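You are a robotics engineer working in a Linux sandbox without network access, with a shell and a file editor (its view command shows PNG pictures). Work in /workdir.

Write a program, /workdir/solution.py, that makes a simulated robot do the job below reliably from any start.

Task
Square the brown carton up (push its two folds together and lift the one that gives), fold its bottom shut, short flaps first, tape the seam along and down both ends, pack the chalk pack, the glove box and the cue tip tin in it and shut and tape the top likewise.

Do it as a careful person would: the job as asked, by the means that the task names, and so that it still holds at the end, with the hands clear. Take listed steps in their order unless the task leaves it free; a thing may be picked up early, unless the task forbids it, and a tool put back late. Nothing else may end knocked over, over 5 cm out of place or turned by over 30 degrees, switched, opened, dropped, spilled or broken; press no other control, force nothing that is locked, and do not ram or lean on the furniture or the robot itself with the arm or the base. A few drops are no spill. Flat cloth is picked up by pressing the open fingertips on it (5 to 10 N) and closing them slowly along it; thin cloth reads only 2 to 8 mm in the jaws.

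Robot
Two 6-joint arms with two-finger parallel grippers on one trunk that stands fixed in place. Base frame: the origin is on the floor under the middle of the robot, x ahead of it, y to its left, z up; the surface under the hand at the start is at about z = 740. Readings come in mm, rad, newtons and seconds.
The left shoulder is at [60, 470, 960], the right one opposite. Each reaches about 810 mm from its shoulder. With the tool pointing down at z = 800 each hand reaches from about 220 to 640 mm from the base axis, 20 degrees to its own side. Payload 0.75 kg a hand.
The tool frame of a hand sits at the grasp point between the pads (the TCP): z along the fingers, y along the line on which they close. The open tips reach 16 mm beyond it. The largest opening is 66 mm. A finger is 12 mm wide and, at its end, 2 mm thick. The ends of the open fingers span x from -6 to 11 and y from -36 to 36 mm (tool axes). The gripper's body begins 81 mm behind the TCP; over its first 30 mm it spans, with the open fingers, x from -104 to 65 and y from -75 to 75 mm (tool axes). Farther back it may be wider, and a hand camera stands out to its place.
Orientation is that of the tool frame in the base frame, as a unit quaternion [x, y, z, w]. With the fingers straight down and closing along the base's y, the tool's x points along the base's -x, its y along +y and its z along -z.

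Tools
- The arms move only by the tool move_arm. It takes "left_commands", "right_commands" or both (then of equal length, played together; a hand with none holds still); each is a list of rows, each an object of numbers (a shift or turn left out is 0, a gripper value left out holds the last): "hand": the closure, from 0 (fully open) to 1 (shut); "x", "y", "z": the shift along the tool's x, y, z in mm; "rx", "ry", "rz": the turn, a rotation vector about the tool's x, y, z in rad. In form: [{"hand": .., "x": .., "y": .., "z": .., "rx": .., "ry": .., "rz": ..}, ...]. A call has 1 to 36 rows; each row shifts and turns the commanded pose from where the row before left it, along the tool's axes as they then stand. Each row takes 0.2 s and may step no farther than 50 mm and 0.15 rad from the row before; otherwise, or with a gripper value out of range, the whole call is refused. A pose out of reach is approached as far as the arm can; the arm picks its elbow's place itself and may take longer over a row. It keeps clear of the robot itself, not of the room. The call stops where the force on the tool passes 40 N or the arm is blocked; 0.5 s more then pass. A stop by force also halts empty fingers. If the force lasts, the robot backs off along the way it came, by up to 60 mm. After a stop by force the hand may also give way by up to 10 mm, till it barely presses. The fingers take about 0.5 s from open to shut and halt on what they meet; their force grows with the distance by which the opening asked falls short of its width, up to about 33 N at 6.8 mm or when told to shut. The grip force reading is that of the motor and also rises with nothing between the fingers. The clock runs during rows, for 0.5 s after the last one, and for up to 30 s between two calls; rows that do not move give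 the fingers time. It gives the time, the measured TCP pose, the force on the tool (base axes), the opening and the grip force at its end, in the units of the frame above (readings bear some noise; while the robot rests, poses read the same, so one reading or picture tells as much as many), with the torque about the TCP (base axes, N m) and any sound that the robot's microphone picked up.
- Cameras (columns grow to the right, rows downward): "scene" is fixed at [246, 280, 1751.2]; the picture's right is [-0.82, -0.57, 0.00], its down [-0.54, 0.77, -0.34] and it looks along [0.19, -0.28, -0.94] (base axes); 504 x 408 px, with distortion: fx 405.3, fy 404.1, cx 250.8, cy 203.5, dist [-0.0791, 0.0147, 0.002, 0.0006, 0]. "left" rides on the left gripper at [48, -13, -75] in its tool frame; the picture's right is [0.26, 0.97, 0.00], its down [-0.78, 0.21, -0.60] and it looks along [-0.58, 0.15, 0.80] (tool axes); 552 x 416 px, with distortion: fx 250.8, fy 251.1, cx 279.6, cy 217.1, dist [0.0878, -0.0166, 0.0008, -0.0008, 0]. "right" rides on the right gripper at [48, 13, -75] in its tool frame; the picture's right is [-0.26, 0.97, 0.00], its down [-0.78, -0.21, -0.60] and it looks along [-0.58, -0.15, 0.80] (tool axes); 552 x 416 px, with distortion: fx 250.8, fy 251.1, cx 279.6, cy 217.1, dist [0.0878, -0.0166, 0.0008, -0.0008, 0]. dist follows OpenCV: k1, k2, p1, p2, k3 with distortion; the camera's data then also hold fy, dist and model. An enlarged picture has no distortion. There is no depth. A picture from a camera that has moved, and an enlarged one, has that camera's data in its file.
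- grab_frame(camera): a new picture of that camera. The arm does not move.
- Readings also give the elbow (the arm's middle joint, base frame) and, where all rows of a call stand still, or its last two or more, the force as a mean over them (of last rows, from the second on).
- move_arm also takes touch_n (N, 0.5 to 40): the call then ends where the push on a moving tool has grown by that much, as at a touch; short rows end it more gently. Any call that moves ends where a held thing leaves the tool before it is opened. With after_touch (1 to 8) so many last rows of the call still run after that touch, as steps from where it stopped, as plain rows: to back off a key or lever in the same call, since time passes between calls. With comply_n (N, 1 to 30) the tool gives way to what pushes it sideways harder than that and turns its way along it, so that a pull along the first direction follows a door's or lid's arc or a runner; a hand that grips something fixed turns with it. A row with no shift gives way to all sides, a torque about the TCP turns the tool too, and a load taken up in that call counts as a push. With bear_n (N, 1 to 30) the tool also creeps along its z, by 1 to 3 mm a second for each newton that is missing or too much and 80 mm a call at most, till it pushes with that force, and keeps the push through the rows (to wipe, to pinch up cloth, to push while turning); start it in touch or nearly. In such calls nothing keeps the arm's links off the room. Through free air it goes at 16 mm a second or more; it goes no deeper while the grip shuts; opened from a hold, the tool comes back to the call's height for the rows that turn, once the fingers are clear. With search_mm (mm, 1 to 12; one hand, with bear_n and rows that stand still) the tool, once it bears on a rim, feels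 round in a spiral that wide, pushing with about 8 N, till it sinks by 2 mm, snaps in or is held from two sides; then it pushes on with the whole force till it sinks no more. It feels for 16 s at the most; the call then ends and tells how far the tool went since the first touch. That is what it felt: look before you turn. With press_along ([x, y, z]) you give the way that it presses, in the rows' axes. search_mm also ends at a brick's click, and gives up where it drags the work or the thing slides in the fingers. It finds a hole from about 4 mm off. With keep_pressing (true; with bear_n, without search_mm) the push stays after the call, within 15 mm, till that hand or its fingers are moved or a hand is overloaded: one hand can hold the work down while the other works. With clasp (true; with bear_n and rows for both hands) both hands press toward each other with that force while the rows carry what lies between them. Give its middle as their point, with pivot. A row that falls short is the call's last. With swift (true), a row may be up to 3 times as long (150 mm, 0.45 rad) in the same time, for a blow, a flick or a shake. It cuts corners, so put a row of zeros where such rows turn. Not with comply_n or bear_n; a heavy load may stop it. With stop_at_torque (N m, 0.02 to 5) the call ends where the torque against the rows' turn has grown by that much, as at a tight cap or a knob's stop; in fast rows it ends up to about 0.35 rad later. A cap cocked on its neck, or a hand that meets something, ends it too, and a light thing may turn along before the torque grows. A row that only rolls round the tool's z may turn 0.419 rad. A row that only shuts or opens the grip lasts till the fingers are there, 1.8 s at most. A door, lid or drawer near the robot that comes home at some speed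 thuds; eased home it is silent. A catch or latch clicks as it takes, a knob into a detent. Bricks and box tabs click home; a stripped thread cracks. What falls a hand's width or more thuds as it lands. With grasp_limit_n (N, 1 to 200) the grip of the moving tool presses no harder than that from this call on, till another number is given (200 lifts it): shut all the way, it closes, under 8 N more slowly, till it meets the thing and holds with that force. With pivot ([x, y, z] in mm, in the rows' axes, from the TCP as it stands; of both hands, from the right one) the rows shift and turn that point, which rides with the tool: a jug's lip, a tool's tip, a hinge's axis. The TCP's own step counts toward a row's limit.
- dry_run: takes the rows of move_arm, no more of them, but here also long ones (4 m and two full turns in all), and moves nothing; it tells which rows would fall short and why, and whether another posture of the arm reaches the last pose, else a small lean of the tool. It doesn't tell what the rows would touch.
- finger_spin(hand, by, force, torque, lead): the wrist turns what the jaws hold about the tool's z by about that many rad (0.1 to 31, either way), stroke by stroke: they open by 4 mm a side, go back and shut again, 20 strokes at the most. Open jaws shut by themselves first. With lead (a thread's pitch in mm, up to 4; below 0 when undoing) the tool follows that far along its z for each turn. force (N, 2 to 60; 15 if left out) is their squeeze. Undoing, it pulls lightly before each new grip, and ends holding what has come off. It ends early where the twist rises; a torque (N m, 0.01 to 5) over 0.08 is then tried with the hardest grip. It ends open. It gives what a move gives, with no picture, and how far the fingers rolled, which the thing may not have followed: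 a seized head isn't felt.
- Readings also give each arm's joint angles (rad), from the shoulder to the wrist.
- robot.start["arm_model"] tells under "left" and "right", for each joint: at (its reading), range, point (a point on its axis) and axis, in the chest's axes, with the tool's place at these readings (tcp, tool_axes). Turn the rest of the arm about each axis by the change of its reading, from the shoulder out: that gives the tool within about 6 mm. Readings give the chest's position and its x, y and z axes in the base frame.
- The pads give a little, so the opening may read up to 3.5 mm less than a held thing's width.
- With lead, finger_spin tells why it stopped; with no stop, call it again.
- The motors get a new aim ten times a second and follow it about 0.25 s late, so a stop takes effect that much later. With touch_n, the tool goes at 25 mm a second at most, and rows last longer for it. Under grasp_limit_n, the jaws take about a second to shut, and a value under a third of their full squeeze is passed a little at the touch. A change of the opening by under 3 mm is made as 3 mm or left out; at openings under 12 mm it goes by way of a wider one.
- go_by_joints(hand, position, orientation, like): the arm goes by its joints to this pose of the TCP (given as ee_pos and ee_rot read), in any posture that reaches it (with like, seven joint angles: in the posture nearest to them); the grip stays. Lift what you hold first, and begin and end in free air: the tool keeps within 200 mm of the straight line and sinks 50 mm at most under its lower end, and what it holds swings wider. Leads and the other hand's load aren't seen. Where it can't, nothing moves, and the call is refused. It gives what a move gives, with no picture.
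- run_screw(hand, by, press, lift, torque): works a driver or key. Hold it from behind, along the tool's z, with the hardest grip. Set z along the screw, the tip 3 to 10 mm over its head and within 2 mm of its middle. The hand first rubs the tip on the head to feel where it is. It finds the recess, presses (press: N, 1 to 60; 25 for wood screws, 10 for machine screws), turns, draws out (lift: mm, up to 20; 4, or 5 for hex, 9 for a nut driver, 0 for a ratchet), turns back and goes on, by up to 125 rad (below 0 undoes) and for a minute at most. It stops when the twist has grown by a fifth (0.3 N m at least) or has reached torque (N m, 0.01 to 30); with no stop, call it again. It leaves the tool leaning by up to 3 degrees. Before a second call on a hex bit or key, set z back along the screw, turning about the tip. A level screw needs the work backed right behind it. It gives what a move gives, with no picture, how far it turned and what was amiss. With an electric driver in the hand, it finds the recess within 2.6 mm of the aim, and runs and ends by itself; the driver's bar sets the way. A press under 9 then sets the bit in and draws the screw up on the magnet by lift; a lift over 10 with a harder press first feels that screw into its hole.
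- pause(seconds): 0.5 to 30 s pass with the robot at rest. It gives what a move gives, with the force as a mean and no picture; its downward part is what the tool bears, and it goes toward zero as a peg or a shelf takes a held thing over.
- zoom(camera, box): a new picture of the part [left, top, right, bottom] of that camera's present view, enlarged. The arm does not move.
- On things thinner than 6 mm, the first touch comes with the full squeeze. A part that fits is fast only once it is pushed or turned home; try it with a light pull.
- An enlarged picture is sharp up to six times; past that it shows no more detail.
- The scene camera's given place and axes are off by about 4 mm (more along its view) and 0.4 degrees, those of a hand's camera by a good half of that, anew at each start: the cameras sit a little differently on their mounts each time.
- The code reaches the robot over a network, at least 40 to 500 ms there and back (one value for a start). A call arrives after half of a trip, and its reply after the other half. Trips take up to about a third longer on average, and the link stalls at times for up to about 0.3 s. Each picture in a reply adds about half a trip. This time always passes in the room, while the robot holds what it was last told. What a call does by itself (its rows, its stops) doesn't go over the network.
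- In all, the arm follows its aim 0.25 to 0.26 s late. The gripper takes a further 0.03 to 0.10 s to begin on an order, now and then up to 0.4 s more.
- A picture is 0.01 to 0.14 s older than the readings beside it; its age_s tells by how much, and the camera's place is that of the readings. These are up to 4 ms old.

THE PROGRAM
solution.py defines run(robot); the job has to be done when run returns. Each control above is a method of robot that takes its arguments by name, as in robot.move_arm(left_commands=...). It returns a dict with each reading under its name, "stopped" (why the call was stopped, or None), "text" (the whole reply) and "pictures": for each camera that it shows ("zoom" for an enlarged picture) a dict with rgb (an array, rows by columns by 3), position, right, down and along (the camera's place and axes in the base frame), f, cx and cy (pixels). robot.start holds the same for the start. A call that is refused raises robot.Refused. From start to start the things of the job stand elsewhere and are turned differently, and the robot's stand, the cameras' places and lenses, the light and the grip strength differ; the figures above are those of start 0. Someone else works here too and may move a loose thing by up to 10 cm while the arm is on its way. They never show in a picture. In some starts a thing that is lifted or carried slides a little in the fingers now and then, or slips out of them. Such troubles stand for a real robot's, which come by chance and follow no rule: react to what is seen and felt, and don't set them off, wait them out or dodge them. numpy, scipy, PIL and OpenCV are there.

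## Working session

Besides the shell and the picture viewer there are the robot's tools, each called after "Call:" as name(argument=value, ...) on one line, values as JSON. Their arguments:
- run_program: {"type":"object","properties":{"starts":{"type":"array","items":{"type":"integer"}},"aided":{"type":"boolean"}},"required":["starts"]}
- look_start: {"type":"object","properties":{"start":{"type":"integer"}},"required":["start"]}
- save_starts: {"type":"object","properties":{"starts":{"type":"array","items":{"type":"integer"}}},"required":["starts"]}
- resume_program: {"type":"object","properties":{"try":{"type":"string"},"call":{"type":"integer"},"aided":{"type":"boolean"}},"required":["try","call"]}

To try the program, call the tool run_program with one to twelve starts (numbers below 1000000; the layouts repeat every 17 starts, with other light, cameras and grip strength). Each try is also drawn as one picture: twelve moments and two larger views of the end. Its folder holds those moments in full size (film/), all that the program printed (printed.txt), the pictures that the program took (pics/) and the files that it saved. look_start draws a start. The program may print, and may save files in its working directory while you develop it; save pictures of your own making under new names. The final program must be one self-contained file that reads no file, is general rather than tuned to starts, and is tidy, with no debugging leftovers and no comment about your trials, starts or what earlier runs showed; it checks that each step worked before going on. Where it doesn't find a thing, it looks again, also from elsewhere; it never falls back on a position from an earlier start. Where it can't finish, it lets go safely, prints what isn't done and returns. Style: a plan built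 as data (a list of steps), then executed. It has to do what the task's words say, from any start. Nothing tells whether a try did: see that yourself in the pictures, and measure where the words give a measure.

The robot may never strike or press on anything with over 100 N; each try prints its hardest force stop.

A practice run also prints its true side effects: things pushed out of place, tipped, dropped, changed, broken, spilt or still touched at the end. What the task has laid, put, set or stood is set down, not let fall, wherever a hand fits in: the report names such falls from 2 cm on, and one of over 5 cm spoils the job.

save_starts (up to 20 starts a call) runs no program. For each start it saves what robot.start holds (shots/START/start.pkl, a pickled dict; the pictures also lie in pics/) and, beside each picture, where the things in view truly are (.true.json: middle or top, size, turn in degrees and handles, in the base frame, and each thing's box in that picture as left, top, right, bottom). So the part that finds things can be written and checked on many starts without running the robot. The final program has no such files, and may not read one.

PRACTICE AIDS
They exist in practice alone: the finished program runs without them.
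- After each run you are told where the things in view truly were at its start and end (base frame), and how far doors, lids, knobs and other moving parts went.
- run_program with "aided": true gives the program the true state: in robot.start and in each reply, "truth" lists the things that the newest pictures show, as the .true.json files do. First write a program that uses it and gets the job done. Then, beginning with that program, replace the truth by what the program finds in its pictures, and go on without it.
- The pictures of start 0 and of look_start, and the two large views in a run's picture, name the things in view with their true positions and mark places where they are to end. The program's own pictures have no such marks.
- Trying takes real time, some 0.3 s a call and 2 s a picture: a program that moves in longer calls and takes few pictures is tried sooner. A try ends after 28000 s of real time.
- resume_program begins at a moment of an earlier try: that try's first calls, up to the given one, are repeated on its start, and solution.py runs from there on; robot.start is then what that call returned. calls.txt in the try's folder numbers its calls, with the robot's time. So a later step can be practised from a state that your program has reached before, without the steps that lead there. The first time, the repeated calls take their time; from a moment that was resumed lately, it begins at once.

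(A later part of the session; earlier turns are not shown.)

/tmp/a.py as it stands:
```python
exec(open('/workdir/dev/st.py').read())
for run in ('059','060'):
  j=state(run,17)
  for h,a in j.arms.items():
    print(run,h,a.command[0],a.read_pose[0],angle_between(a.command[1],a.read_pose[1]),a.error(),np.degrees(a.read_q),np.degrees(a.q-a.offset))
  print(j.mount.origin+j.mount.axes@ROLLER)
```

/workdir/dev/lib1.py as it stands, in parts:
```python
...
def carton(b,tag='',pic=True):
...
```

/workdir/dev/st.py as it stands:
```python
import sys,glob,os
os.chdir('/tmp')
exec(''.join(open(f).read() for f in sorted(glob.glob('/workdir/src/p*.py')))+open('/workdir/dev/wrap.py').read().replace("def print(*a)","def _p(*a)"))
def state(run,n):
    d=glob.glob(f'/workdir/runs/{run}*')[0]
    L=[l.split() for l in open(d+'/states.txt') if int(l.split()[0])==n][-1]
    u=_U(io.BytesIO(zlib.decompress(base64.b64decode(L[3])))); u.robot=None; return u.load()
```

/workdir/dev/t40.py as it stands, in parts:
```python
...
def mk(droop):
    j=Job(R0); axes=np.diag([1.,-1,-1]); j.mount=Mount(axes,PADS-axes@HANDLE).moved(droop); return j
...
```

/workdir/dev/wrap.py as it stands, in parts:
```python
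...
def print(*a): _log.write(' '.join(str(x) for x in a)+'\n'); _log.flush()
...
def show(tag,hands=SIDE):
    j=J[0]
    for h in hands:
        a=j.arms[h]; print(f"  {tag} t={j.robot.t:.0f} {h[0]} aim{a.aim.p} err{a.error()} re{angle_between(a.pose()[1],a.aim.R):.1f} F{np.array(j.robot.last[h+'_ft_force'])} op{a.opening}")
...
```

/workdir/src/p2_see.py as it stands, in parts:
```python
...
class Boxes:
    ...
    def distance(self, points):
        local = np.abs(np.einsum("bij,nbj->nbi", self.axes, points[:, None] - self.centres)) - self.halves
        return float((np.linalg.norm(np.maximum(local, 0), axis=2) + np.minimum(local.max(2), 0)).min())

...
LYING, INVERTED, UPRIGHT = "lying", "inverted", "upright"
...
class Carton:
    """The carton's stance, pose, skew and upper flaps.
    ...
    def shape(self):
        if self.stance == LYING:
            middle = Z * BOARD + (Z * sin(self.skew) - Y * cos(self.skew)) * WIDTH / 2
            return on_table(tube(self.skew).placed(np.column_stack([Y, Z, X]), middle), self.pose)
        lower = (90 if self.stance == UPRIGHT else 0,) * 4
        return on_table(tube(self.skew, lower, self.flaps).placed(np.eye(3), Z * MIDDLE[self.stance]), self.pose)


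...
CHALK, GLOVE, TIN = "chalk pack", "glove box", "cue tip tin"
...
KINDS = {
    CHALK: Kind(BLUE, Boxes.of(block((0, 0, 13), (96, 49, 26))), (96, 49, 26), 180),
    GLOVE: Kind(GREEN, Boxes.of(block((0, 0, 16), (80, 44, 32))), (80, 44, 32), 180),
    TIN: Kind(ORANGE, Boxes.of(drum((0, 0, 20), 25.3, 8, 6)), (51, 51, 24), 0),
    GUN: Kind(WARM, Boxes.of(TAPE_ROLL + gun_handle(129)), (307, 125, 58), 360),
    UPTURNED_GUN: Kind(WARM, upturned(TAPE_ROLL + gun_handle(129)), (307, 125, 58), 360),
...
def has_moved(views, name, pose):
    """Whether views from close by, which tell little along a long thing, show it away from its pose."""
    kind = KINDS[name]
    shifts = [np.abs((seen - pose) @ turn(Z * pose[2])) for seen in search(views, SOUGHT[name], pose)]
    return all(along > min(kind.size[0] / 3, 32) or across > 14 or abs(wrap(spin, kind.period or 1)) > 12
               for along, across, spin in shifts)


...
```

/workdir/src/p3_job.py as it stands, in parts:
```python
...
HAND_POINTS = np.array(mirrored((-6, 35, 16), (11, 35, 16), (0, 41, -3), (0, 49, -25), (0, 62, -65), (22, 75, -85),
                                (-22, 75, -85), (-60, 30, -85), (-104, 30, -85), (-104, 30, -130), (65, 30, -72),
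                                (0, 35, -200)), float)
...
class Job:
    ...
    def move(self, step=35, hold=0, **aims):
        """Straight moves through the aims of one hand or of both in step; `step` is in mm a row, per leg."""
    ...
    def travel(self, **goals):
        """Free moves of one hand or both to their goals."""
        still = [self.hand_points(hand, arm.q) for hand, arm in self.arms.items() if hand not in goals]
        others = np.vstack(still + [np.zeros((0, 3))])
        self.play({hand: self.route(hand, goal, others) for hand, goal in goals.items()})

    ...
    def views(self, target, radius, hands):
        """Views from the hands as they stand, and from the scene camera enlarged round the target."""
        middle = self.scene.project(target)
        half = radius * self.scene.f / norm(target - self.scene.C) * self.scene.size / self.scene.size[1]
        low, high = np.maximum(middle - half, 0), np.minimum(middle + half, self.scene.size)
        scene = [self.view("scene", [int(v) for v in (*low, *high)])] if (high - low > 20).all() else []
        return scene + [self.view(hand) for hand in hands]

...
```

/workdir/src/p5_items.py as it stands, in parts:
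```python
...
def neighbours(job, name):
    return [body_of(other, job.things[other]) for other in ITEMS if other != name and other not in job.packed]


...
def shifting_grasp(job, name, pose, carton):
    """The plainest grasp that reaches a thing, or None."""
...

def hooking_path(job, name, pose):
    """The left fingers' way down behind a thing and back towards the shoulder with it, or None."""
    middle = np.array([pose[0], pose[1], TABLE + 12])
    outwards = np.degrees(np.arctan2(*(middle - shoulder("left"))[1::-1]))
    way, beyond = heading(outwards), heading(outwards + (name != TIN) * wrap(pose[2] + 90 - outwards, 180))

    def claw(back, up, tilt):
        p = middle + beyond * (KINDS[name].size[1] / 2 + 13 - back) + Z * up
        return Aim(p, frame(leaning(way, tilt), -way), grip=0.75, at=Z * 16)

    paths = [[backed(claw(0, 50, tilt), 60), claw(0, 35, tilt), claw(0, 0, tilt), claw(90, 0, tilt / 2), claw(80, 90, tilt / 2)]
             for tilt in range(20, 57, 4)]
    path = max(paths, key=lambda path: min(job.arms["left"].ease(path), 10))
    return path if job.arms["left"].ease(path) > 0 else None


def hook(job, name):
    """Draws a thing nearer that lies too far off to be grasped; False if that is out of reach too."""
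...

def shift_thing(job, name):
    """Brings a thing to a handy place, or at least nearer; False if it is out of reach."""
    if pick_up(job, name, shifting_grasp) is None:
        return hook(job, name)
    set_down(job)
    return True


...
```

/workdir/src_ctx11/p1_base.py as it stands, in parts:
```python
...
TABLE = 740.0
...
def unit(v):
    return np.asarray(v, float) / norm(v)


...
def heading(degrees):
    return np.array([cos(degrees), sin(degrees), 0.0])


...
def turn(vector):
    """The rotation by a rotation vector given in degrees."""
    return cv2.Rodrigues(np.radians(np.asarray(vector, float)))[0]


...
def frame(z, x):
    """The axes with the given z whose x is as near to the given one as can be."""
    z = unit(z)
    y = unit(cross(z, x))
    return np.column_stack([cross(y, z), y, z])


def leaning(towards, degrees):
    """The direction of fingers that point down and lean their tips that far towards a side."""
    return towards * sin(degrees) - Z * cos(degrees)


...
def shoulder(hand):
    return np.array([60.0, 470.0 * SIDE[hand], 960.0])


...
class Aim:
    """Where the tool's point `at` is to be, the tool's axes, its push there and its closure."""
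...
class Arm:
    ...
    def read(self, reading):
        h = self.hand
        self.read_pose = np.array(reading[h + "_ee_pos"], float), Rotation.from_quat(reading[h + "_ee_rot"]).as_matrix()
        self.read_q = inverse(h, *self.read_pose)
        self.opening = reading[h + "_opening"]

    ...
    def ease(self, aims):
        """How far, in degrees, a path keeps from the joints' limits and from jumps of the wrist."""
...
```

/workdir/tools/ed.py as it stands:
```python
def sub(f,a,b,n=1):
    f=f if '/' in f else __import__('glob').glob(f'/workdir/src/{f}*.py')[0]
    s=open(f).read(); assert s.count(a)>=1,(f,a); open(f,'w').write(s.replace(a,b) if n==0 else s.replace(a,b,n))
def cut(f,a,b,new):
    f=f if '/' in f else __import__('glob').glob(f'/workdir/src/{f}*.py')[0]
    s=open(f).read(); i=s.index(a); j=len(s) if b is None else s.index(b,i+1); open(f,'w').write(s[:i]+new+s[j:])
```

View /tmp/m.png

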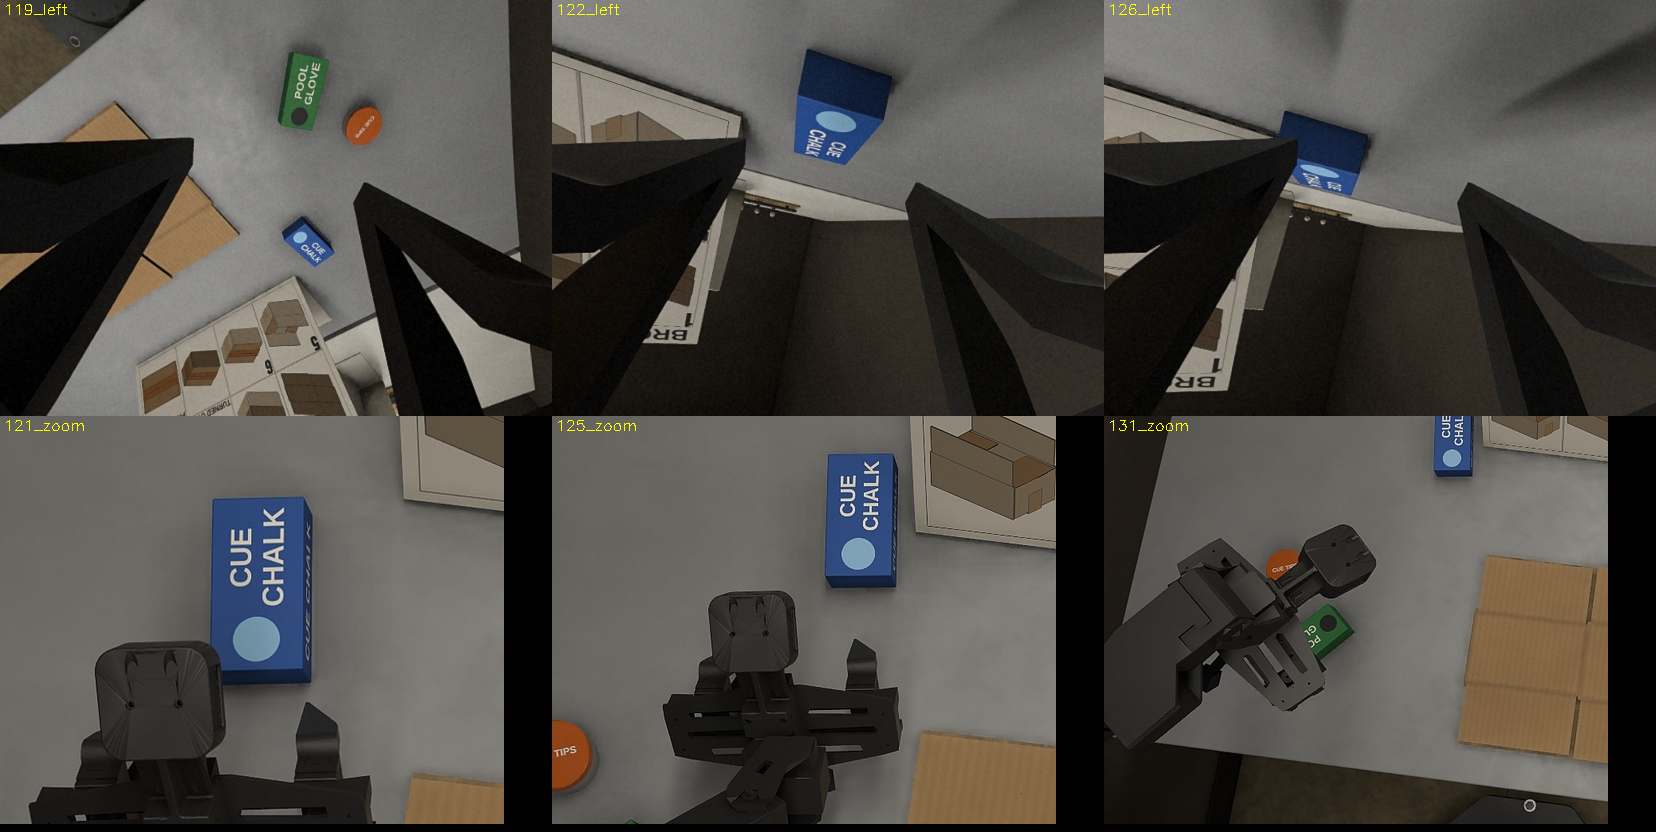

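```bash
cd /workdir && cp -r src src_ctx12 && cat tools/ed.py tools/mk.sh tools/res.py dev/t40.py dev/a.py; cat src/p9_plan.py src/p8_pack.py
```

```text
def sub(f,a,b,n=1):
    f=f if '/' in f else __import__('glob').glob(f'/workdir/src/{f}*.py')[0]
    s=open(f).read(); assert s.count(a)>=1,(f,a); open(f,'w').write(s.replace(a,b) if n==0 else s.replace(a,b,n))
def cut(f,a,b,new):
    f=f if '/' in f else __import__('glob').glob(f'/workdir/src/{f}*.py')[0]
    s=open(f).read(); i=s.index(a); j=len(s) if b is None else s.index(b,i+1); open(f,'w').write(s[:i]+new+s[j:])
#!/bin/bash
# mk.sh [python lines appended]
cd /workdir; cat src/p*.py dev/wrap.py dev/resume.py > solution.py; for l in "$@"; do if [ -f "$l" ]; then cat "$l"; else echo "$l"; fi >> solution.py; done; python3 -c "import ast;ast.parse(open('solution.py').read())"
import sys,glob
a=sys.argv[1]; d=glob.glob('/workdir/runs/'+(a.replace('/','_start') if '/' in a else a+'*'))[0]; n=int(sys.argv[2]); m=int(sys.argv[3]) if len(sys.argv)>3 else n
L=[l.split() for l in open(d+'/states.txt') if int(l.split()[0])==n][-1]
open('/workdir/dev/resume.py','w').write(f'RESUME=({m},{L[1]},{L[2]},{L[3]!r})\n')
print(d,'call',L[1],'t',L[2],[l.strip()[:60] for l in open(d+'/calls.txt') if l.split()[0]==L[1]])
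exec(''.join(open(f).read() for f in sorted(__import__('glob').glob('/workdir/src/p*.py'))))
np.set_printoptions(precision=0,suppress=True,linewidth=200)
import itertools,pickle
class R0: start=pickle.load(open('/workdir/shots/0/start.pkl','rb'))
def mk(droop):
    j=Job(R0); axes=np.diag([1.,-1,-1]); j.mount=Mount(axes,PADS-axes@HANDLE).moved(droop); return j
WAY=DOWN_THE_FAR_END+STICKING_ON+UP_THE_FAR_END+OVER_THE_FAR_EDGE+ALONG_THE_SEAM+ROUND_THE_NEAR_EDGE+DOWN_THE_NEAR_END+CUTTING+CLEAR_OF_THE_END
def rng(hand,aims):
    q=np.degrees([inverse(hand,a.tcp,a.R) for a in aims]); return q.min(0),q.max(0),min(joint_margin(np.radians(x)) for x in q)
def lefts(c): return [straddle(c,85),straddle(c,0),straddle(c,50).but(c.axes[1]*90),steadier(c,70).but(c.axes[1]*70),steadier(c,15),steadier(c,0)]
def lf(c): return [long_flap_tips(c,a,60,o) for a,o in ((-35,50),(-5,50),(-35,0),(0,0),(50,0),(92,0))]
if __name__=='__main__':
  j=mk(80)
  for pose in ((423,-438,-12),(434,-463,5),(483,-450,1),(450,-455,19),(449,-411,-9),(548,-497,-10),(582,-480,0),(582,-470,12),(423,-470,0),(423,-411,20),(423,-510,-20),(582,-510,-20)):
    for S in (HOISTING,LAYING_DOWN):
      a=handle_path(j,np.array(pose,float),S); r=rng('right',a); print(pose,round(np.degrees(np.arctan2(a[0].R[1,0],a[0].R[0,0]))-pose[2]),round(j.arms['right'].ease(a),1),r[0][2],r[0][4],end=' | ')
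    print()
  for D in ((63,82),):
    J=[mk(d) for d in D]
    for st in (INVERTED,UPRIGHT):
      R=[]
      for pose in itertools.product((325,340,355,370,385),(-140,-125,-110,-95,-80),(-5,0,5,10,15)):
        if st==UPRIGHT and pose[0]<360: continue
        c=Carton(st,np.array(pose,float))
        r=rng('right',[a for j in J for a in roller_aims(j,c,WAY)]); l=rng('left',lefts(c)); f=min(rng(h,[x[h] for x in lf(c)])[2] for h in SIDE)
        R.append((min(r[2],l[2],f),pose,round(r[2]),round(l[2]),round(f),r[0],r[1],l[0][2]))
      for x in sorted(R,key=lambda x:-x[0])[:7]: print(D,st,*x[1:])
_travel=Job.travel
def travel(s,**g):
    _travel(s,**g)
    for h in g:
        a=s.arms[h]; e=norm(a.error()); r=angle_between(a.pose()[1],a.aim.R)
        if e>13 or r>2.5: print(f'  ASTRAY {h} #{NC[0]} {a.error()} {r:.1f}',np.degrees(a.read_q).round())
Job.travel=travel
_mg=measure_gun
def measure_gun(job):
    try: _mg(job)
    finally: print('  mount droop',round(job.mount.droop),fs(),'op',job.arms['right'].opening)
_roll=roll
def roll(job,c,way,holder=None,step=6):
    _roll(job,c,way,holder,step); print('  roll',way[-1][:3],job.arms['right'].error(),job.arms['left'].error(),job.arms['right'].opening)
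RETRY=True; ATTEMPTS=2


# ---------------------------------------------------------------- the plan

Step = namedtuple("Step", "title action arguments")

PLAN = [Step(title, action, arguments) for title, action, *arguments in (
    ("learn how the arms and cameras are misread", calibrate),
    ("clear the work area", clear_work_area),
    ("square the carton up", square),
    ("stand it bottom up", tumble, onto_its_top, Carton(INVERTED, FOLDING_POSE)),
    ("fold the bottom's short flaps", fold_short_flaps, 155),
    ("fold the bottom's long flaps", fold_long_flaps),
    ("tape the bottom", tape_seam),
    ("lay the tape gun down", put_gun, gun_aside),
    ("check the bottom's tape", inspect_tape),
    ("stand it on its bottom", tumble, onto_its_bottom, Carton(UPRIGHT, PACKING_POSE)),
    ("spread the top's long flaps", spread_long_flaps),
    ("pack the chalk pack", pack, CHALK, -30, -30, 0),
    ("pack the glove box", pack, GLOVE, 30, -29, 0),
    ("pack the cue tip tin", pack, TIN, 42, 42, 11),
    ("fold the top's short flaps", fold_short_flaps, 148),
    ("fold the top's long flaps", fold_long_flaps),
    ("tape the top", tape_seam),
    ("lay the tape gun down", put_gun, gun_aside),
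    ("check the top's tape", inspect_tape),
    ("have the tape gun back in its place", put_gun, gun_home),
    ("take the hands clear", Job.look_out),
)]
ATTEMPTS = 4


def succeeds(job, title, action, *arguments):
    try:
        action(job, *arguments)
        return True
    except (Setback, job.robot.Refused, ValueError) as trouble:
        print(f"Setback while trying to {title}: {trouble}")
        return False


def let_go(job):
    """Backs the hands out and lays down whatever they still hold."""
    for title, action in (("back out", Job.withdraw), ("set a thing down", set_down), ("lay the tape gun down", recover_gun)):
        any(succeeds(job, title, action) for _ in range(2))


def carry_out(job, step):
    for _ in range(ATTEMPTS):
        if succeeds(job, step.title, step.action, *step.arguments):
            return True
        let_go(job)
    return False


def run(robot):
    job = Job(robot)
    for i, step in enumerate(PLAN):
        if not carry_out(job, step):
            succeeds(job, PLAN[-1].title, PLAN[-1].action)
            print("Not done: " + "; ".join(later.title for later in PLAN[i:]))
            return
    print("The carton is packed and taped.")


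# ---------------------------------------------------------------- packing

def stowing(c, grasp, along, rise, roll=0):
    """The aim that holds a thing across the carton, that far along it and that high over its floor."""
    left = c.axes[1]
    return Aim(c.point(along, -36, grasp.aim.p[2] + FLOOR + rise + 25 * sin(roll)),
               turn(-left * roll) @ frame(leaning(-left, grasp.tilt), left))


def backstop(c, gap, push=0.0):
    """The shut right fingers at the near wall, which keep the carton from sliding."""
    ahead = c.axes[0]
    return Aim(c.point(-LENGTH / 2 - BOARD - gap, -19, c.crease - 16), frame(leaning(ahead, 45), -ahead), ahead * push, 1,
               np.array([-6, 0, 16.0]))


def seen_inside(job, names):
    """Which of the things show on the carton's floor from above."""
    c, found = job.carton, set()
    for along, across in ((-15, 60), (-60, 30), (30, 60)):
        job.travel(left=gaze("left", c.point(along, across, c.crease + 190), c.point(0, 0, TABLE)))
        view = job.view("left")
        for name in names:
            kind = KINDS[name]
            spots = view.blobs(kind.colour, TABLE + FLOOR + kind.size[2], 0.25 * kind.size[1] ** 2)
            if any((np.abs(c.local(p)) < [LENGTH / 2 - 8, WIDTH / 2 - 8]).all() for p in spots):
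                found.add(name)
        if found == set(names):
            break
    return found


def pack(job, name, entry, place, roll):
    """Lowers a thing in at one spot along the carton, slides it to its place, nudging others aside, and sets it down."""
    swing(job, PACKING_POSE, 25)
    job.carton = facing(job.carton, X)
    if name in job.offered and seen_inside(job, [name]):
        job.packed.append(name)
        return
    make_ready(job, [name])
    grasp = pick_up(job, name, packing_grasp)
    if grasp is None:
        raise Setback(f"the {name} cannot be grasped where it lies")
    job.offered.add(name)
    c = job.approach_carton(lambda c: {"left": stowing(c, grasp, 0, 190)})
    if place < entry:
        job.travel(right=backed(backstop(c, 20), 50))
        job.move((20, 6), right=[backstop(c, 20), backstop(c, 1)])
    if not holds(job, "left", KINDS[name].size[1]):
        raise Setback(f"the {name} has slipped out of the hand")
    try:
        job.move((20, 10, 8), left=[stowing(c, grasp, 0, 65), stowing(c, grasp, entry, 40, roll), stowing(c, grasp, entry, 5, roll)])
        if job.arms["left"].error()[2] > 14:
            raise Setback(f"the {name} does not get down to the floor")
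        if place < entry:
            job.move(5, left=stowing(c, grasp, place, 5).but(push=-c.axes[0] * 2), right=backstop(c, 1, 1.5))
        job.move(3, 1, left=stowing(c, grasp, place, -3, roll))
        release(job, "left", KINDS[name].size[1] + 8)
    finally:
        job.move((8, 12, 25), left=[stowing(c, grasp, place, 40, roll), stowing(c, grasp, 0, 70), stowing(c, grasp, 0, 190)])
    if place < entry:
        job.move(20, right=[backstop(c, 20), backed(backstop(c, 20), 50)])
    missing = set(job.packed + [name]) - seen_inside(job, job.packed + [name])
    if missing:
        raise Setback("not to be seen in the carton: " + ", ".join(missing))
    job.packed.append(name)
```

```bash
cd /workdir && cat src/p6_carton.py
```

```text
# ---------------------------------------------------------------- squaring and turning the carton

FOLDING_POSE = np.array([410.0, -30, 90])
TAPING_POSE = {INVERTED: np.array([342.0, -112, 0]), UPRIGHT: np.array([372.0, -120, 5])}

# The carton's skew, the fingers' lean and opening, their push sideways and down.
BENDING_PAST_SQUARE = ((98, -10, 24, 3, 14), (100, -10, 35, 3, 14), (102, -10, 46, 3, 13), (112, 8, 46, 1.5, 10),
                       (124, 18, 46, 0.5, 7), (135, 20, 46, 0, 6))
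BACK_TO_SQUARE = ((120, 20, 46, 0, 3), (105, 20, 46, 0, 2), (92, 20, 46, 0, 0))


def both(poses):
    """Turns a list of {hand: aim} into {hand: list of aims}."""
    return {hand: [pose[hand] for pose in poses] for hand in poses[0]}


def stopper(c, across, height, lean=24, push=ZERO):
    """The left fingertips, which stop the fold that stays on the table."""
    ahead, left = c.axes
    stretch = np.interp(norm(c.point(0, LENGTH / 2, 960) - shoulder("left")), [500, 560, 680], [-14, 0, 20])
    R = turn(-left * stretch) @ frame(leaning(-left, lean), -ahead)
    return Aim(c.point(0, across, TABLE + height), R, push, 1, np.array([0, -2, 16.0]))


def lifter(c, skew, push=ZERO):
    """The right fingers, a little apart: the lower tip meets the flat fold, later the corner nests between both."""
    ahead, left = c.axes
    lean, opening = np.interp(skew, [20, 85], [25, 40]), 24
    top = opening * min(1 / cos(lean), cos(lean) + sin(lean) * cos(skew) / sin(max(skew, 1)))
    nested = np.clip((skew - 20) / 50, 0, 1)
    at = np.array([2, opening / 2 - top * cos(lean), 16 - top * sin(lean) * nested])
    fold = c.point(0, -LENGTH / 2 - WIDTH * cos(skew), TABLE + BOARD + WIDTH * sin(skew))
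    outside = (Z - left * (1 + cos(skew))) * BOARD * nested
    return Aim(fold + outside, frame(leaning(left, lean), -ahead), push, closure_for(opening), at)


def presser(c, skew, lean, opening, side, down):
    """The right hand's upper fingertip on the uppermost wall, the other clear of the corner, which would pinch it."""
    ahead, left = c.axes
    p = c.point(0, 22 - LENGTH / 2 - WIDTH * cos(skew), TABLE + 2 * BOARD + WIDTH * sin(skew))
    return Aim(p, frame(leaning(left, lean), -ahead), left * side - Z * down, closure_for(opening), np.array([2, opening / 2, 16]))


def squeeze(c, skew, rise=0.0, effort=1.0):
    """Both hands pushing the folds together along the carton's diagonal."""
    left = c.axes[1]
    line = unit(stopper(c, 110, BOARD).p - lifter(c, skew).p) * np.interp(skew, [10, 20, 45, 70], [15, 12, 7, 5]) * effort
    return {"left": stopper(c, 110, 0, 24 + skew / 5, -left * (line @ left) * min(1, (100 - skew) / 30) - Z),
            "right": lifter(c, skew, line - Z * np.interp(skew, [45, 88], [0, 11])).but(Z * rise)}


def spare_span(job):
    """How much farther apart the two hands are than they should be."""
    left, right = job.arms.values()
    return norm(left.aim.p + left.error() - right.aim.p - right.error()) - norm(left.aim.p - right.aim.p)


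def pop_open(job, height):
    """Pushes the folds together, the free one at the seam between its two layers, and lifts it; True if it gives."""
    c = job.approach_carton(lambda c: {"left": stopper(c, 122, 60), "right": lifter(c, c.skew).but(Z * 55 - c.axes[1] * 15)})
    left, arm = c.axes[1], job.arms["right"]
    aim, rise = lifter(c, c.skew).but(-left * 9), 0.0
    if c.skew < 10:
        job.move((12, 4), 1, left=stopper(c, 120, 0), right=[aim, replace(aim, p=aim.p * [1, 1, 0] + Z * TABLE, push=-Z * 3)])
        wanted = arm.aim.p[2] + arm.error()[2] + height + WIDTH * (sin(c.skew) - sin(2))
        rise = wanted - aim.p[2]
        for near in (3, 6):
            job.move(3, 1, left=stopper(c, 118 - near, 0, push=-Z), right=aim.but(left * near + Z * rise))
            rise += wanted - arm.aim.p[2] - arm.error()[2]
    else:
        job.move(12, left=stopper(c, 120, 0), right=aim)
    job.move(4, 1, **both([squeeze(c, c.skew, rise, 0.2), squeeze(c, c.skew, rise)]))
    path = [squeeze(c, skew, rise) for skew in (c.skew, 6, 10, 15, 20, 30, 40) if skew >= c.skew]
    if spare_span(job) > -15:
        job.move(9, 1, **both(path))
        if abs(spare_span(job)) < 12:
            return True
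        job.move(12, **both(path[::-1] + [squeeze(c, c.skew, rise, 0.1)]))
    job.withdraw()
    return False


def clear_work_area(job):
    make_ready(job, ITEMS)
    put_gun(job, gun_aside)


def square(job):
    """Opens the flat carton and bends it past square, so that it springs back to square."""
    if abs(job.locate_carton().skew - 90) < 5:
        return
    if gun_room(job, job.things[GUN]) < GUN_ROOM / 2 or any(in_the_way(job, name, job.things[name]) for name in ITEMS):
        clear_work_area(job)
    if not any(pop_open(job, height) for height in (8, 10, 6.5, 9)):
        raise Setback("the fold does not give")
    c = job.carton
    left = c.axes[1]
    job.move(9, **both([squeeze(c, skew) for skew in (50, 60, 70, 80, 88) if skew > min(c.skew, 85)]))
    job.move(25, left=[stopper(c, 125, 40, 40), stopper(c, 170, 150, 30), stopper(c, 220, 200, 20)])
    job.move(10, right=[lifter(c, 96, left * 3.5 - Z * 14)] + [presser(c, *stage) for stage in BENDING_PAST_SQUARE])
    job.wait(12)
    job.move((15, 15, 10, 25), right=[presser(c, *stage) for stage in BACK_TO_SQUARE] + [backed(presser(c, 90, 20, 46, 0, 0), 90)])
    job.carton = replace(c, skew=90.0)
    if abs(job.locate_carton().skew - 90) > 5:
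        raise Setback(f"the carton stands at {job.carton.skew:.0f} degrees")


@dataclass
class Tumble:
    """A turn of the carton, clasped between the two left fingertips and the shut right ones."""
    start: np.ndarray
    end: np.ndarray
    half: float
    above: float
    roll: float
    angle: float
    tilts: tuple
    height: object

    def hands(self, t, gap=0.0, push=0.0, lift=0.0):
        x, y, yaw = self.start + (self.end - self.start) * t
        swivel = turn(Z * yaw)
        R = swivel @ turn(Y * self.angle * t)
        middle = np.array([x, y, TABLE + self.height(t) + lift])
        tilt = np.interp(t, np.linspace(0, 1, len(self.tilts)), self.tilts)
        return {hand: Aim(middle + R @ [0, s * (self.half + gap), self.above],
                          R @ turn(Y * self.roll) @ turn(X * s * tilt) @ frame(-s * Y, -Z),
                          -s * push * R[:, 1], 0.1 if hand == "left" else 1, Z * 16) for hand, s in SIDE.items()}

    def hovers(self):
        return self.hands(0, 45, lift=50)

    def perform(self, job, push=10):
        job.move((25, 8, 8), **both([self.hands(0, 22), self.hands(0), self.hands(0, push=push)]))
        job.move(20, **both([self.hands(t, push=push, lift=12) for t in np.linspace(0, 1, int(abs(self.angle) / 7) + 2)]))
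        job.move((5, 8, 10, 35), **both([self.hands(1, push=push, lift=-2), self.hands(1, lift=-2), self.hands(1, 25),
                                         self.hands(1, 70, lift=60)]))


def onto_its_top(c):
    return Tumble(c.pose, FOLDING_POSE - [0, 0, 90], LENGTH / 2 + BOARD, 15, 10, 90, (12, 6, 0),
                  lambda t: 127 * sin(90 * t) + 78.5 * cos(90 * t))


def onto_its_bottom(c):
    return Tumble(np.array([*c.pose[:2], wrap(c.pose[2], 180)]), PACKING_POSE, WIDTH / 2 + BOARD, 0, 180, -180, (4, 7, 8, 8, 10, 17),
                  lambda t: max(114 * sin(180 * t) + depth * cos(180 * t) for depth in (MIDDLE[INVERTED], -MIDDLE[UPRIGHT])))


def tumble(job, plan, result):
    """Clasps the carton between both hands and turns it over into the stance of `result`."""
    job.locate_carton()
    before = job.approach_carton(lambda c: plan(c).hovers())
    plan(before).perform(job)
    try:
        job.carton = result
        if job.locate_carton().stance == UPRIGHT and shows_taped_seam(job, replace(before, pose=job.carton.pose)):
            raise Setback("the carton has not turned over")
    except Setback:
        job.carton = before
        raise


def stands_at(c, pose, tolerance):
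    return norm(c.pose[:2] - pose[:2]) < tolerance and abs(wrap(c.pose[2] - pose[2], 180)) < tolerance / 3


def carry(job, pose, tolerance):
    """Lifts the standing carton over to a pose by its long walls, unless it is near enough."""
    def plan(c):
        return Tumble(facing(c, X).pose, pose, WIDTH / 2 + BOARD, 5, 0, 0, (14,), lambda t: MIDDLE[c.stance])

    for _ in range(3):
        job.carton = facing(job.locate_carton(), X)
        if stands_at(job.carton, pose, tolerance):
            return
        plan(job.approach_carton(lambda c: plan(c).hovers())).perform(job)
        job.carton = replace(job.carton, pose=pose)
    raise Setback("the carton does not come to its place")


def swing_path(c, pose, side, sense):
    """The aims of a hand that pinches a long flap (side -1 or 1) and draws the carton round to a pose."""
    angle = c.flaps[1 + side]
    path = []
    for t in np.linspace(0, 1, int(abs(pose[2] - c.pose[2]) / 7) + 2):
        now = replace(c, pose=c.pose + (pose - c.pose) * t)
        ahead, left = now.axes
        up = Z * cos(angle) - left * side * sin(angle)
        path.append(Aim(now.point(0, side * (WIDTH + BOARD) / 2, c.crease) + up * 57, frame(-up, ahead * sense)))
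    return path


def best_swing(job, c, pose):
    options = [(hand, target, swing_path(c, target, side, sense)) for hand in SIDE for side in (1, -1) for sense in (1, -1)
               for target in (np.array([*pose[:2], pose[2] + half]) for half in range(-720, 721, 180))
               if abs(target[2] - c.pose[2]) < 130]

    def merit(option):
        hand, target, path = option
        ease = job.arms[hand].ease([backed(path[0], 55)] + path + [backed(path[-1], 55)])
        return min(ease, 10) - abs(target[2] - c.pose[2]) / 100

    return max(options, key=merit)


def swing(job, pose, tolerance):
    """Draws the standing carton round to a pose by one of its long flaps, unless it is near enough."""
    for _ in range(4):
        c = job.locate_carton()
        if stands_at(c, pose, tolerance):
            return

        def hovers(c):
            hand, _, path = best_swing(job, c, pose)
            return {hand: backed(path[0], 55).but(grip=0.3)}

        hand, target, path = best_swing(job, job.approach_carton(hovers), pose)
        job.move(15, **{hand: path[0]})
        job.grip(hand, 1, 3, grasp_limit_n=200)
        job.move(12, **{hand: [aim.but(Z * 2) for aim in path[1:]]})
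        job.grip(hand, 0.3, 3)
        job.move(20, **{hand: backed(path[-1], 55)})
        job.carton = replace(job.carton, pose=target)
    raise Setback("the carton does not come round")


# ---------------------------------------------------------------- flaps

def facing(c, direction):
    """The same carton with its heading reversed, if need be, so that it runs along a direction."""
    if c.axes[0] @ direction > 0:
        return c
    return replace(c, pose=np.array([*c.pose[:2], wrap(c.pose[2] + 180)]), flaps=c.flaps[2:] + c.flaps[:2])


def on_flap(crease, out, angle, radius, off):
    """A point off a flap's outer face, and that face's normal."""
    normal = out * cos(angle) + Z * sin(angle)
    return crease + radius * (Z * cos(angle) - out * sin(angle)) + normal * (BOARD / 2 + off), normal


def short_flap_tips(c, angles, radius=45, off=0, effort=1):
    ahead, left = c.axes
    aims = {}
    for (hand, s), angle in zip(SIDE.items(), np.broadcast_to(angles, 2)):
        out = ahead * s
        p, normal = on_flap(c.point(s * (LENGTH + BOARD) / 2, -3, c.crease - LONG_CREASE + SHORT_CREASE), out, angle, radius, off)
        R = frame(leaning(-out, np.interp(angle, [0, 90, 140], [50, 25, 1])), -out) @ turn(Z * 55 * s)
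        push = -normal * effort * np.interp(angle, [0, 50, 130, 155], [0, 3, 4.5, 7])
        aims[hand] = Aim(p, R, push, 1, np.array([np.interp(angle, [0, 60], [5, -5]), 0, 16]))
    return aims


def fold_short_flaps(job, farthest):
    """Bends both short flaps far into the carton, so that they spring back to level."""
    swing(job, FOLDING_POSE, 25)
    job.carton = facing(job.carton, Y)

    def start(c):
        return np.minimum([c.flaps[1], c.flaps[3]], 60) - 5

    c = job.approach_carton(lambda c: short_flap_tips(c, start(c), 55, 40))
    job.move(12, **both([short_flap_tips(c, angles) for angles in np.linspace(start(c), farthest, 14)]))
    job.wait(5)
    job.move((15,) * 5 + (30,), **both([short_flap_tips(c, angle, effort=(angle - 80) / 100) for angle in np.linspace(145, 80, 5)]
                                       + [short_flap_tips(c, 45, 110, 60, 0)]))
    job.carton = replace(c, flaps=(c.flaps[0], 88, c.flaps[2], 88))
    if min(job.locate_carton().flaps[1::2]) < 68:
        raise Setback("a short flap still stands up")


def long_flap_tips(c, angles, radius=55, off=0, effort=1):
    aims = {}
    for (hand, s), angle in zip(SIDE.items(), np.broadcast_to(angles, 2)):
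        out = c.axes[1] * s
        p, normal = on_flap(c.point(0, s * (WIDTH + BOARD) / 2, c.crease), out, angle, radius, off)
        R = frame(leaning(-out, np.interp(angle, [-30, 0, 90], [68, 63, 50])), -out)
        push = -normal * effort * np.interp(angle, [-30, 0, 50, 80, 92], [0, 1, 4, 6, 9])
        aims[hand] = Aim(p, R, push, 0.5, np.array([np.interp(angle, [0, 40], [5, -5]), 0, 16]))
    return aims


def fold_long_flaps(job):
    """Presses both long flaps down flat, so that they stay well over and one hand can shut them."""
    swing(job, TAPING_POSE[job.carton.stance], 12)
    job.carton = facing(job.carton, X)

    def start(c):
        return np.array([c.flaps[2], c.flaps[0]]) - 5

    c = job.approach_carton(lambda c: long_flap_tips(c, start(c), 80, 45))
    first = np.linspace(start(c), max(start(c).max(), 10), 4)
    job.move(10, **both([long_flap_tips(c, angles) for angles in [*first, *np.linspace(first[-1], 92, 10)]]))
    job.wait(8)
    job.move((15, 15, 15, 30), **both([long_flap_tips(c, angle, effort=(angle - 50) / 60) for angle in (80, 65, 50)]
                                      + [long_flap_tips(c, 50, 70, 60, 0)]))
    job.carton = replace(c, flaps=(50, 88, 50, 88))
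    if min(job.locate_carton().flaps[0::2]) < 44:
        raise Setback("a long flap springs back too far")


def spreading_tips(c, angle, lift=0.0):
    aims = {}
    for hand, s in SIDE.items():
        out = c.axes[1] * s
        p, normal = on_flap(c.point(0, s * (WIDTH + BOARD) / 2, c.crease), out, angle, 50, -BOARD)
        push = normal * np.interp(angle, [-60, -20, 0], [5, 3, 0])
        aims[hand] = Aim(p + Z * lift, frame(leaning(-out, 20), -out), push, 1, np.array([-6, 0, 14.0]))
    return aims


def spread_long_flaps(job):
    """Bends the long flaps outwards to make room for the hand."""
    swing(job, PACKING_POSE, 25)
    job.carton = facing(job.carton, X)
    c = job.approach_carton(lambda c: spreading_tips(c, 16, 70))
    job.move((15, 8), **both([spreading_tips(c, angle) for angle in np.linspace(16, -64, 9)]))
    job.wait(5)
    job.move((12, 12, 25), **both([spreading_tips(c, -30), spreading_tips(c, -5), spreading_tips(c, -5, 80)]))
    job.carton = replace(c, flaps=(-30, c.flaps[1], -30, c.flaps[3]))
    if max(job.locate_carton().flaps[0::2]) > -14:
        raise Setback("a long flap does not stay spread")
```

```bash
cd /workdir && python3 - <<'E'
exec(open('tools/ed.py').read())
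cut('p5','def hooking_path','def shift_thing','''def drawing_path(job, name, pose):
    """The left fingertips' way down onto the near part of a thing's top and back towards the shoulder with it, or None."""
    arm, size, axes = job.arms["left"], np.array(KINDS[name].size, float), turn(Z * pose[2])
    middle = np.array([pose[0], pose[1], TABLE + size[2]])
    inner = (size / 2 - 18) * [1, 1, 0]
    spot = middle + axes @ np.clip(axes.T @ (shoulder("left") - middle), -inner, inner)
    way = unit((spot - shoulder("left")) * [1, 1, 0])

    def tips(back, up, tilt, roll, press=0.0):
        return Aim(spot - way * back + Z * up, frame(leaning(way, tilt), way) @ turn(Z * roll),
                   -(Z + way * 0.5 * (back > 0)) * press, 1, np.array([-6, 0, 16.0]))

    def merit(path):
        sweep = np.vstack([aim.tcp + HAND_POINTS[6:] @ aim.R.T for aim in path])
        return min([arm.ease(path), 8] + [other.distance(sweep) for other in neighbours(job, name) + [job.carton.shape()]])

    paths = [[tips(70, 110, tilt, roll), tips(8, 30, tilt, roll), tips(0, 0, tilt, roll), tips(0, 0, tilt, roll, 5),
              tips(45, 0, tilt * 0.7, roll, 5), tips(90, 0, tilt * 0.4, roll, 5), tips(90, 80, tilt * 0.4, roll)]
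             for tilt in range(24, 53, 4) for roll in (16, -16)]
    path = max(paths, key=merit)
    return path if merit(path) > 0 else None


def draw_nearer(job, name):
    """Draws a thing nearer that lies too far off to be grasped; False if that is out of reach too."""
    pose = job.things[name]
    path = drawing_path(job, name, pose)
    if path is None:
        return False
    hover, over, *draw = path
    job.travel(left=hover)
    job.move(20, 1, left=over)
    job.move((8, 8, 8, 8, 15), left=hover if has_moved(job.views(over.p, 150, ["left"]), name, pose) else draw)
    return True


''')
sub('p5','return hook(job, name)','return draw_nearer(job, name)')
E
cat > /tmp/t.py <<'E'
exec(open('/workdir/dev/t40.py').read())
j=mk(80); j.carton=Carton(LYING,np.array([462.,-52,0]),2.)
j.things={TIN:np.array([518.,309,0]),GLOVE:np.array([432.,252,-42]),CHALK:np.array([730.,118,8])}
for name in (CHALK,TIN):
  for rel in (0,30,60,90)[:4 if name==CHALK else 1]:
    out=[]
    for r in range(680,820,10):
        p=shoulder('left')+heading(-27)*r; pose=np.array([p[0],p[1],-27+rel])
        j.things={TIN:np.array([318.,409,0]),GLOVE:np.array([332.,252,-42]),CHALK:np.array([330.,118,8])}
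        j.things[name]=pose
        g=shifting_grasp(j,name,pose,j.carton.shape()); d=drawing_path(j,name,pose)
        out.append(f"{r}:{'G' if g else '-'}{'-' if d is None else round(np.degrees(np.arccos(-d[0].R[2,2])))}")
    print(name,rel,*out)
E
python3 /tmp/t.py; grep -n "def has_moved" -A22 src/p2_see.py; grep -l "hook" runs/*/log.txt | head
```

```text
(423, -438, -12) 0 12.6 103.70949659664382 27.429045378060874 | (423, -438, -12) 0 12.9 102.24961729713651 27.215063695556175 | 
(434, -463, 5) -16 2.6 101.32662741042289 28.541680644041666 | (434, -463, 5) -16 2.7 99.40885256847754 28.336996953171024 | 
(483, -450, 1) -10 4.0 91.90125320714014 33.39409418096013 | (483, -450, 1) -10 4.2 89.10359391950269 33.21759162394823 | 
(450, -455, 19) 0 17.9 96.54654876220367 31.347557743439364 | (450, -455, 19) 0 18.3 94.61571890234822 31.159212786848578 | 
(449, -411, -9) 0 13.3 98.30685654977187 30.31641305334518 | (449, -411, -9) 0 13.6 96.35622826559147 30.122510714340308 | 
(548, -497, -10) -4 4.5 76.17247777319574 40.69737881221819 | (548, -497, -10) -4 4.5 71.78869496867613 40.548398330410556 | 
(582, -480, 0) -12 3.3 65.24767303052654 45.18471558402878 | (582, -480, 0) -12 3.2 59.37867383026172 45.04735352355426 | 
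(582, -470, 12) 0 10.7 63.272923320902486 46.06201816422425 | (582, -470, 12) 0 10.3 57.40894055640938 45.92640501038608 | 
(423, -470, 0) -12 3.3 103.62315667748145 27.312825232972493 | (423, -470, 0) -12 3.5 101.94618181507349 27.098905147440014 | 
(423, -411, 20) 0 11.2 101.72801761910159 28.464922381975892 | (423, -411, 20) 0 11.5 100.03284930819571 28.258949116232863 | 
(423, -510, -20) 0 8.5 103.63659470812972 27.38303668253338 | (423, -510, -20) 0 8.8 102.05992994790311 27.169206800579538 | 
(582, -510, -20) 0 10.7 65.55432175200718 45.18347004674558 | (582, -510, -20) 0 10.4 60.045225034562186 45.0459150751823 | 
(63, 82) inverted (340, -125, 0) 25 25 28 [ 36. -20.  49. -66.  53. -59.] [125.  24. 123.  16. 101.  42.] 47.59452334997903
(63, 82) inverted (325, -110, 0) 23 30 26 [ 39. -17.  49. -65.  54. -56.] [126.  24. 118.  15. 103.  42.] 56.588670914491644
(63, 82) inverted (325, -125, 0) 23 27 26 [ 37. -20.  53. -64.  54. -58.] [127.  21. 121.  16. 103.  43.] 49.2638096004081
(63, 82) inverted (340, -125, -5) 22 22 33 [ 36. -15.  51. -64.  55. -54.] [122.  22. 115.  14. 104.  42.] 49.07355012363074
(63, 82) inverted (340, -110, -5) 22 26 32 [ 38. -12.  46. -65.  56. -52.] [121.  25. 112.  13. 104.  40.] 55.39850560054307
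(63, 82) inverted (340, -110, 0) 21 28 28 [ 38. -18.  43. -66.  54. -57.] [124.  27. 120.  15. 101.  41.] 55.15235708892393
(63, 82) inverted (325, -95, 0) 21 32 26 [ 40. -14.  43. -66.  55. -54.] [124.  27. 116.  14. 102.  41.] 62.90388102920292
(63, 82) upright (370, -80, 0) 23 24 26 [ 38. -10.  45. -73.  41. -59.] [116.  34. 124.  16.  87.  52.] 67.72922259863206
(63, 82) upright (370, -80, -5) 26 21 29 [ 39.  -5.  48. -71.  43. -53.] [114.  33. 116.  14.  91.  50.] 63.06729885475116
(63, 82) upright (370, -95, 0) 29 21 26 [ 37. -13.  51. -73.  40. -61.] [117.  31. 127.  17.  87.  54.] 62.99990157483031
(63, 82) upright (370, -95, 5) 26 24 20 [ 37. -19.  48. -76.  39. -66.] [119.  33. 135.  19.  86.  55.] 62.79836774819675
(63, 82) upright (370, -110, 5) 31 21 20 [ 35. -21.  53. -75.  39. -68.] [121.  30. 138.  19.  84.  56.] 56.27919444286082
(63, 82) upright (370, -80, 5) 20 24 21 [ 38. -16.  42. -76.  39. -64.] [118.  36. 132.  18.  88.  54.] 68.60674526333221
(63, 82) upright (385, -95, 5) 20 22 22 [ 36. -19.  42. -78.  39. -67.] [117.  36. 136.  19.  88.  55.] 61.0126074084942
chalk pack 0 680:G24 690:G24 700:G28 710:G32 720:G36 730:G40 740:-44 750:-48 760:-48 770:-52 780:-52 790:-- 800:-- 810:--
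chalk pack 30 680:G24 690:G24 700:G28 710:G32 720:G36 730:-40 740:-44 750:-48 760:-48 770:-52 780:-- 790:-- 800:-- 810:--
chalk pack 60 680:-24 690:-28 700:-32 710:-36 720:-40 730:-44 740:-48 750:-48 760:-52 770:-52 780:-- 790:-- 800:-- 810:--
chalk pack 90 680:-28 690:-32 700:-36 710:-40 720:-44 730:-48 740:-48 750:-52 760:-- 770:-- 780:-- 790:-- 800:-- 810:--
cue tip tin 0 680:G28 690:G32 700:G36 710:G40 720:G44 730:-48 740:-48 750:-52 760:-- 770:-- 780:-- 790:-- 800:-- 810:--
435:def has_moved(views, name, pose):
436-    """Whether views from close by, which tell little along a long thing, show it away from its pose."""
437-    kind = KINDS[name]
438-    shifts = [np.abs((seen - pose) @ turn(Z * pose[2])) for seen in search(views, SOUGHT[name], pose)]
439-    return all(along > min(kind.size[0] / 3, 32) or across > 14 or abs(wrap(spin, kind.period or 1)) > 12
440-               for along, across, spin in shifts)
441-
442-
443-FLAP_ANGLES = np.arange(-60, 121, 3)
444-FLAP_RIM = np.array([(a, 1, 0) for a in np.linspace(-0.85, 0.85, 10)]
445-                    + [(a, b, 0) for a in (-1, 1) for b in np.linspace(-0.4, 0.8, 6)])
446-
447-
448-def flap_evidence(views, carton, i):
449-    """For each angle, how well the views show the free edges of an upper flap standing so."""
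450-    box, points, directions = 3 * i + 2, [], []
451-    for angle in FLAP_ANGLES:
452-        shape = replace(carton, flaps=(angle,) * 4).shape()
453-        axes = shape.axes[box][[0, 2, 1]]
454-        points.append(shape.centres[box] + FLAP_RIM * shape.halves[box][[0, 2, 1]] @ axes)
455-        directions.append(axes[(FLAP_RIM[:, 1] < 1).astype(int)])
456-    points, directions, rest = np.vstack(points), np.vstack(directions), carton.shape().without(box)
457-    votes = sum((view.contrast(points, directions) - 0.3) * ~rest.hit_by(view.C, points - view.C, 0.995) for view in views)
```

```bash
cd /workdir && python3 tools/res.py 085/23 1 && cat > dev/draw.py <<'E'
_dn=draw_nearer
def draw_nearer(job,name):
    r=_dn(job,name); print('  DRAW',name,r,job.things[name]); show('d',['left']); return r
E
tools/mk.sh dev/a.py dev/draw.py "ATTEMPTS=2; LAST=1"; grep -h "chalk pack #\|tin #\|glove box #" runs/0[678]*/log.txt | awk '{print}' | grep -E "\[(6[5-9][0-9]|7[0-9][0-9])\." | cut -c1-60 | sort | uniq | head -40
```

```text
/workdir/runs/085_start23 call 80 t 114.7 ['80 115.0 s zoom']
  chalk pack #100 [691.1 144.9 -56. ] n150 s0.91 d2.6 err [ 
  chalk pack #102 [662.7 145.6   9.1] m599 err [-5.3 -0.4  0
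  chalk pack #102 [673.7 217.3 -27.8] n132 s1.00 d0.7 err [ 
  chalk pack #103 [690.5 145.3 -56.4] n151 s0.99 d1.4 err [ 
  chalk pack #106 [688.1 148.  -57.2] n123 s0.88 d1.5 err [ 
  chalk pack #110 [730.2 117.7   7.8] m529 err [-2.8 -2.3 -0
  chalk pack #113 [664.7 135.3  19.4] n143 s0.85 d2.2 err [ 
  chalk pack #114 [729.4 117.6   7.5] m504 err [-3.6 -2.4 -0
  chalk pack #116 [664.8 135.3  19.4] n144 s0.85 d2.2 err [ 
  chalk pack #118 [729.7 117.7   7.9] m555 err [-3.3 -2.3 -0
  chalk pack #83 [663.4 146.    8.7] n147 s0.97 d2.1 err [-4
  chalk pack #83 [664.7 145.6   9.1] m620 err [-3.3 -0.4  0.
  chalk pack #83 [678.3 222.  -27.6] n104 s0.90 d2.3 err [6.
  chalk pack #83 [690.4 145.4 -55.8] n151 s0.95 d2.6 err [ 5
  chalk pack #96 [662.9 146.2   8.5] n140 s1.00 d2.1 err [-5
  chalk pack #99 [661.9 146.3   8.9] n107 s1.00 d0.7 err [-6
  chalk pack #99 [664.6 145.3   9.2] m592 err [-3.4 -0.7  0.
  chalk pack #99 [678.4 222.  -28.2] n101 s0.88 d2.3 err [ 6
  glove box #85 [662.7 175.2 -74.8] n146 s0.99 d2.3 err [ 4.
  glove box #88 [660.2 171.4 -74.1] n107 s0.85 d1.7 err [ 2.
  glove box #91 [659.2 174.6 -74.3] n99 s0.80 d2.5 err [ 1.2
```

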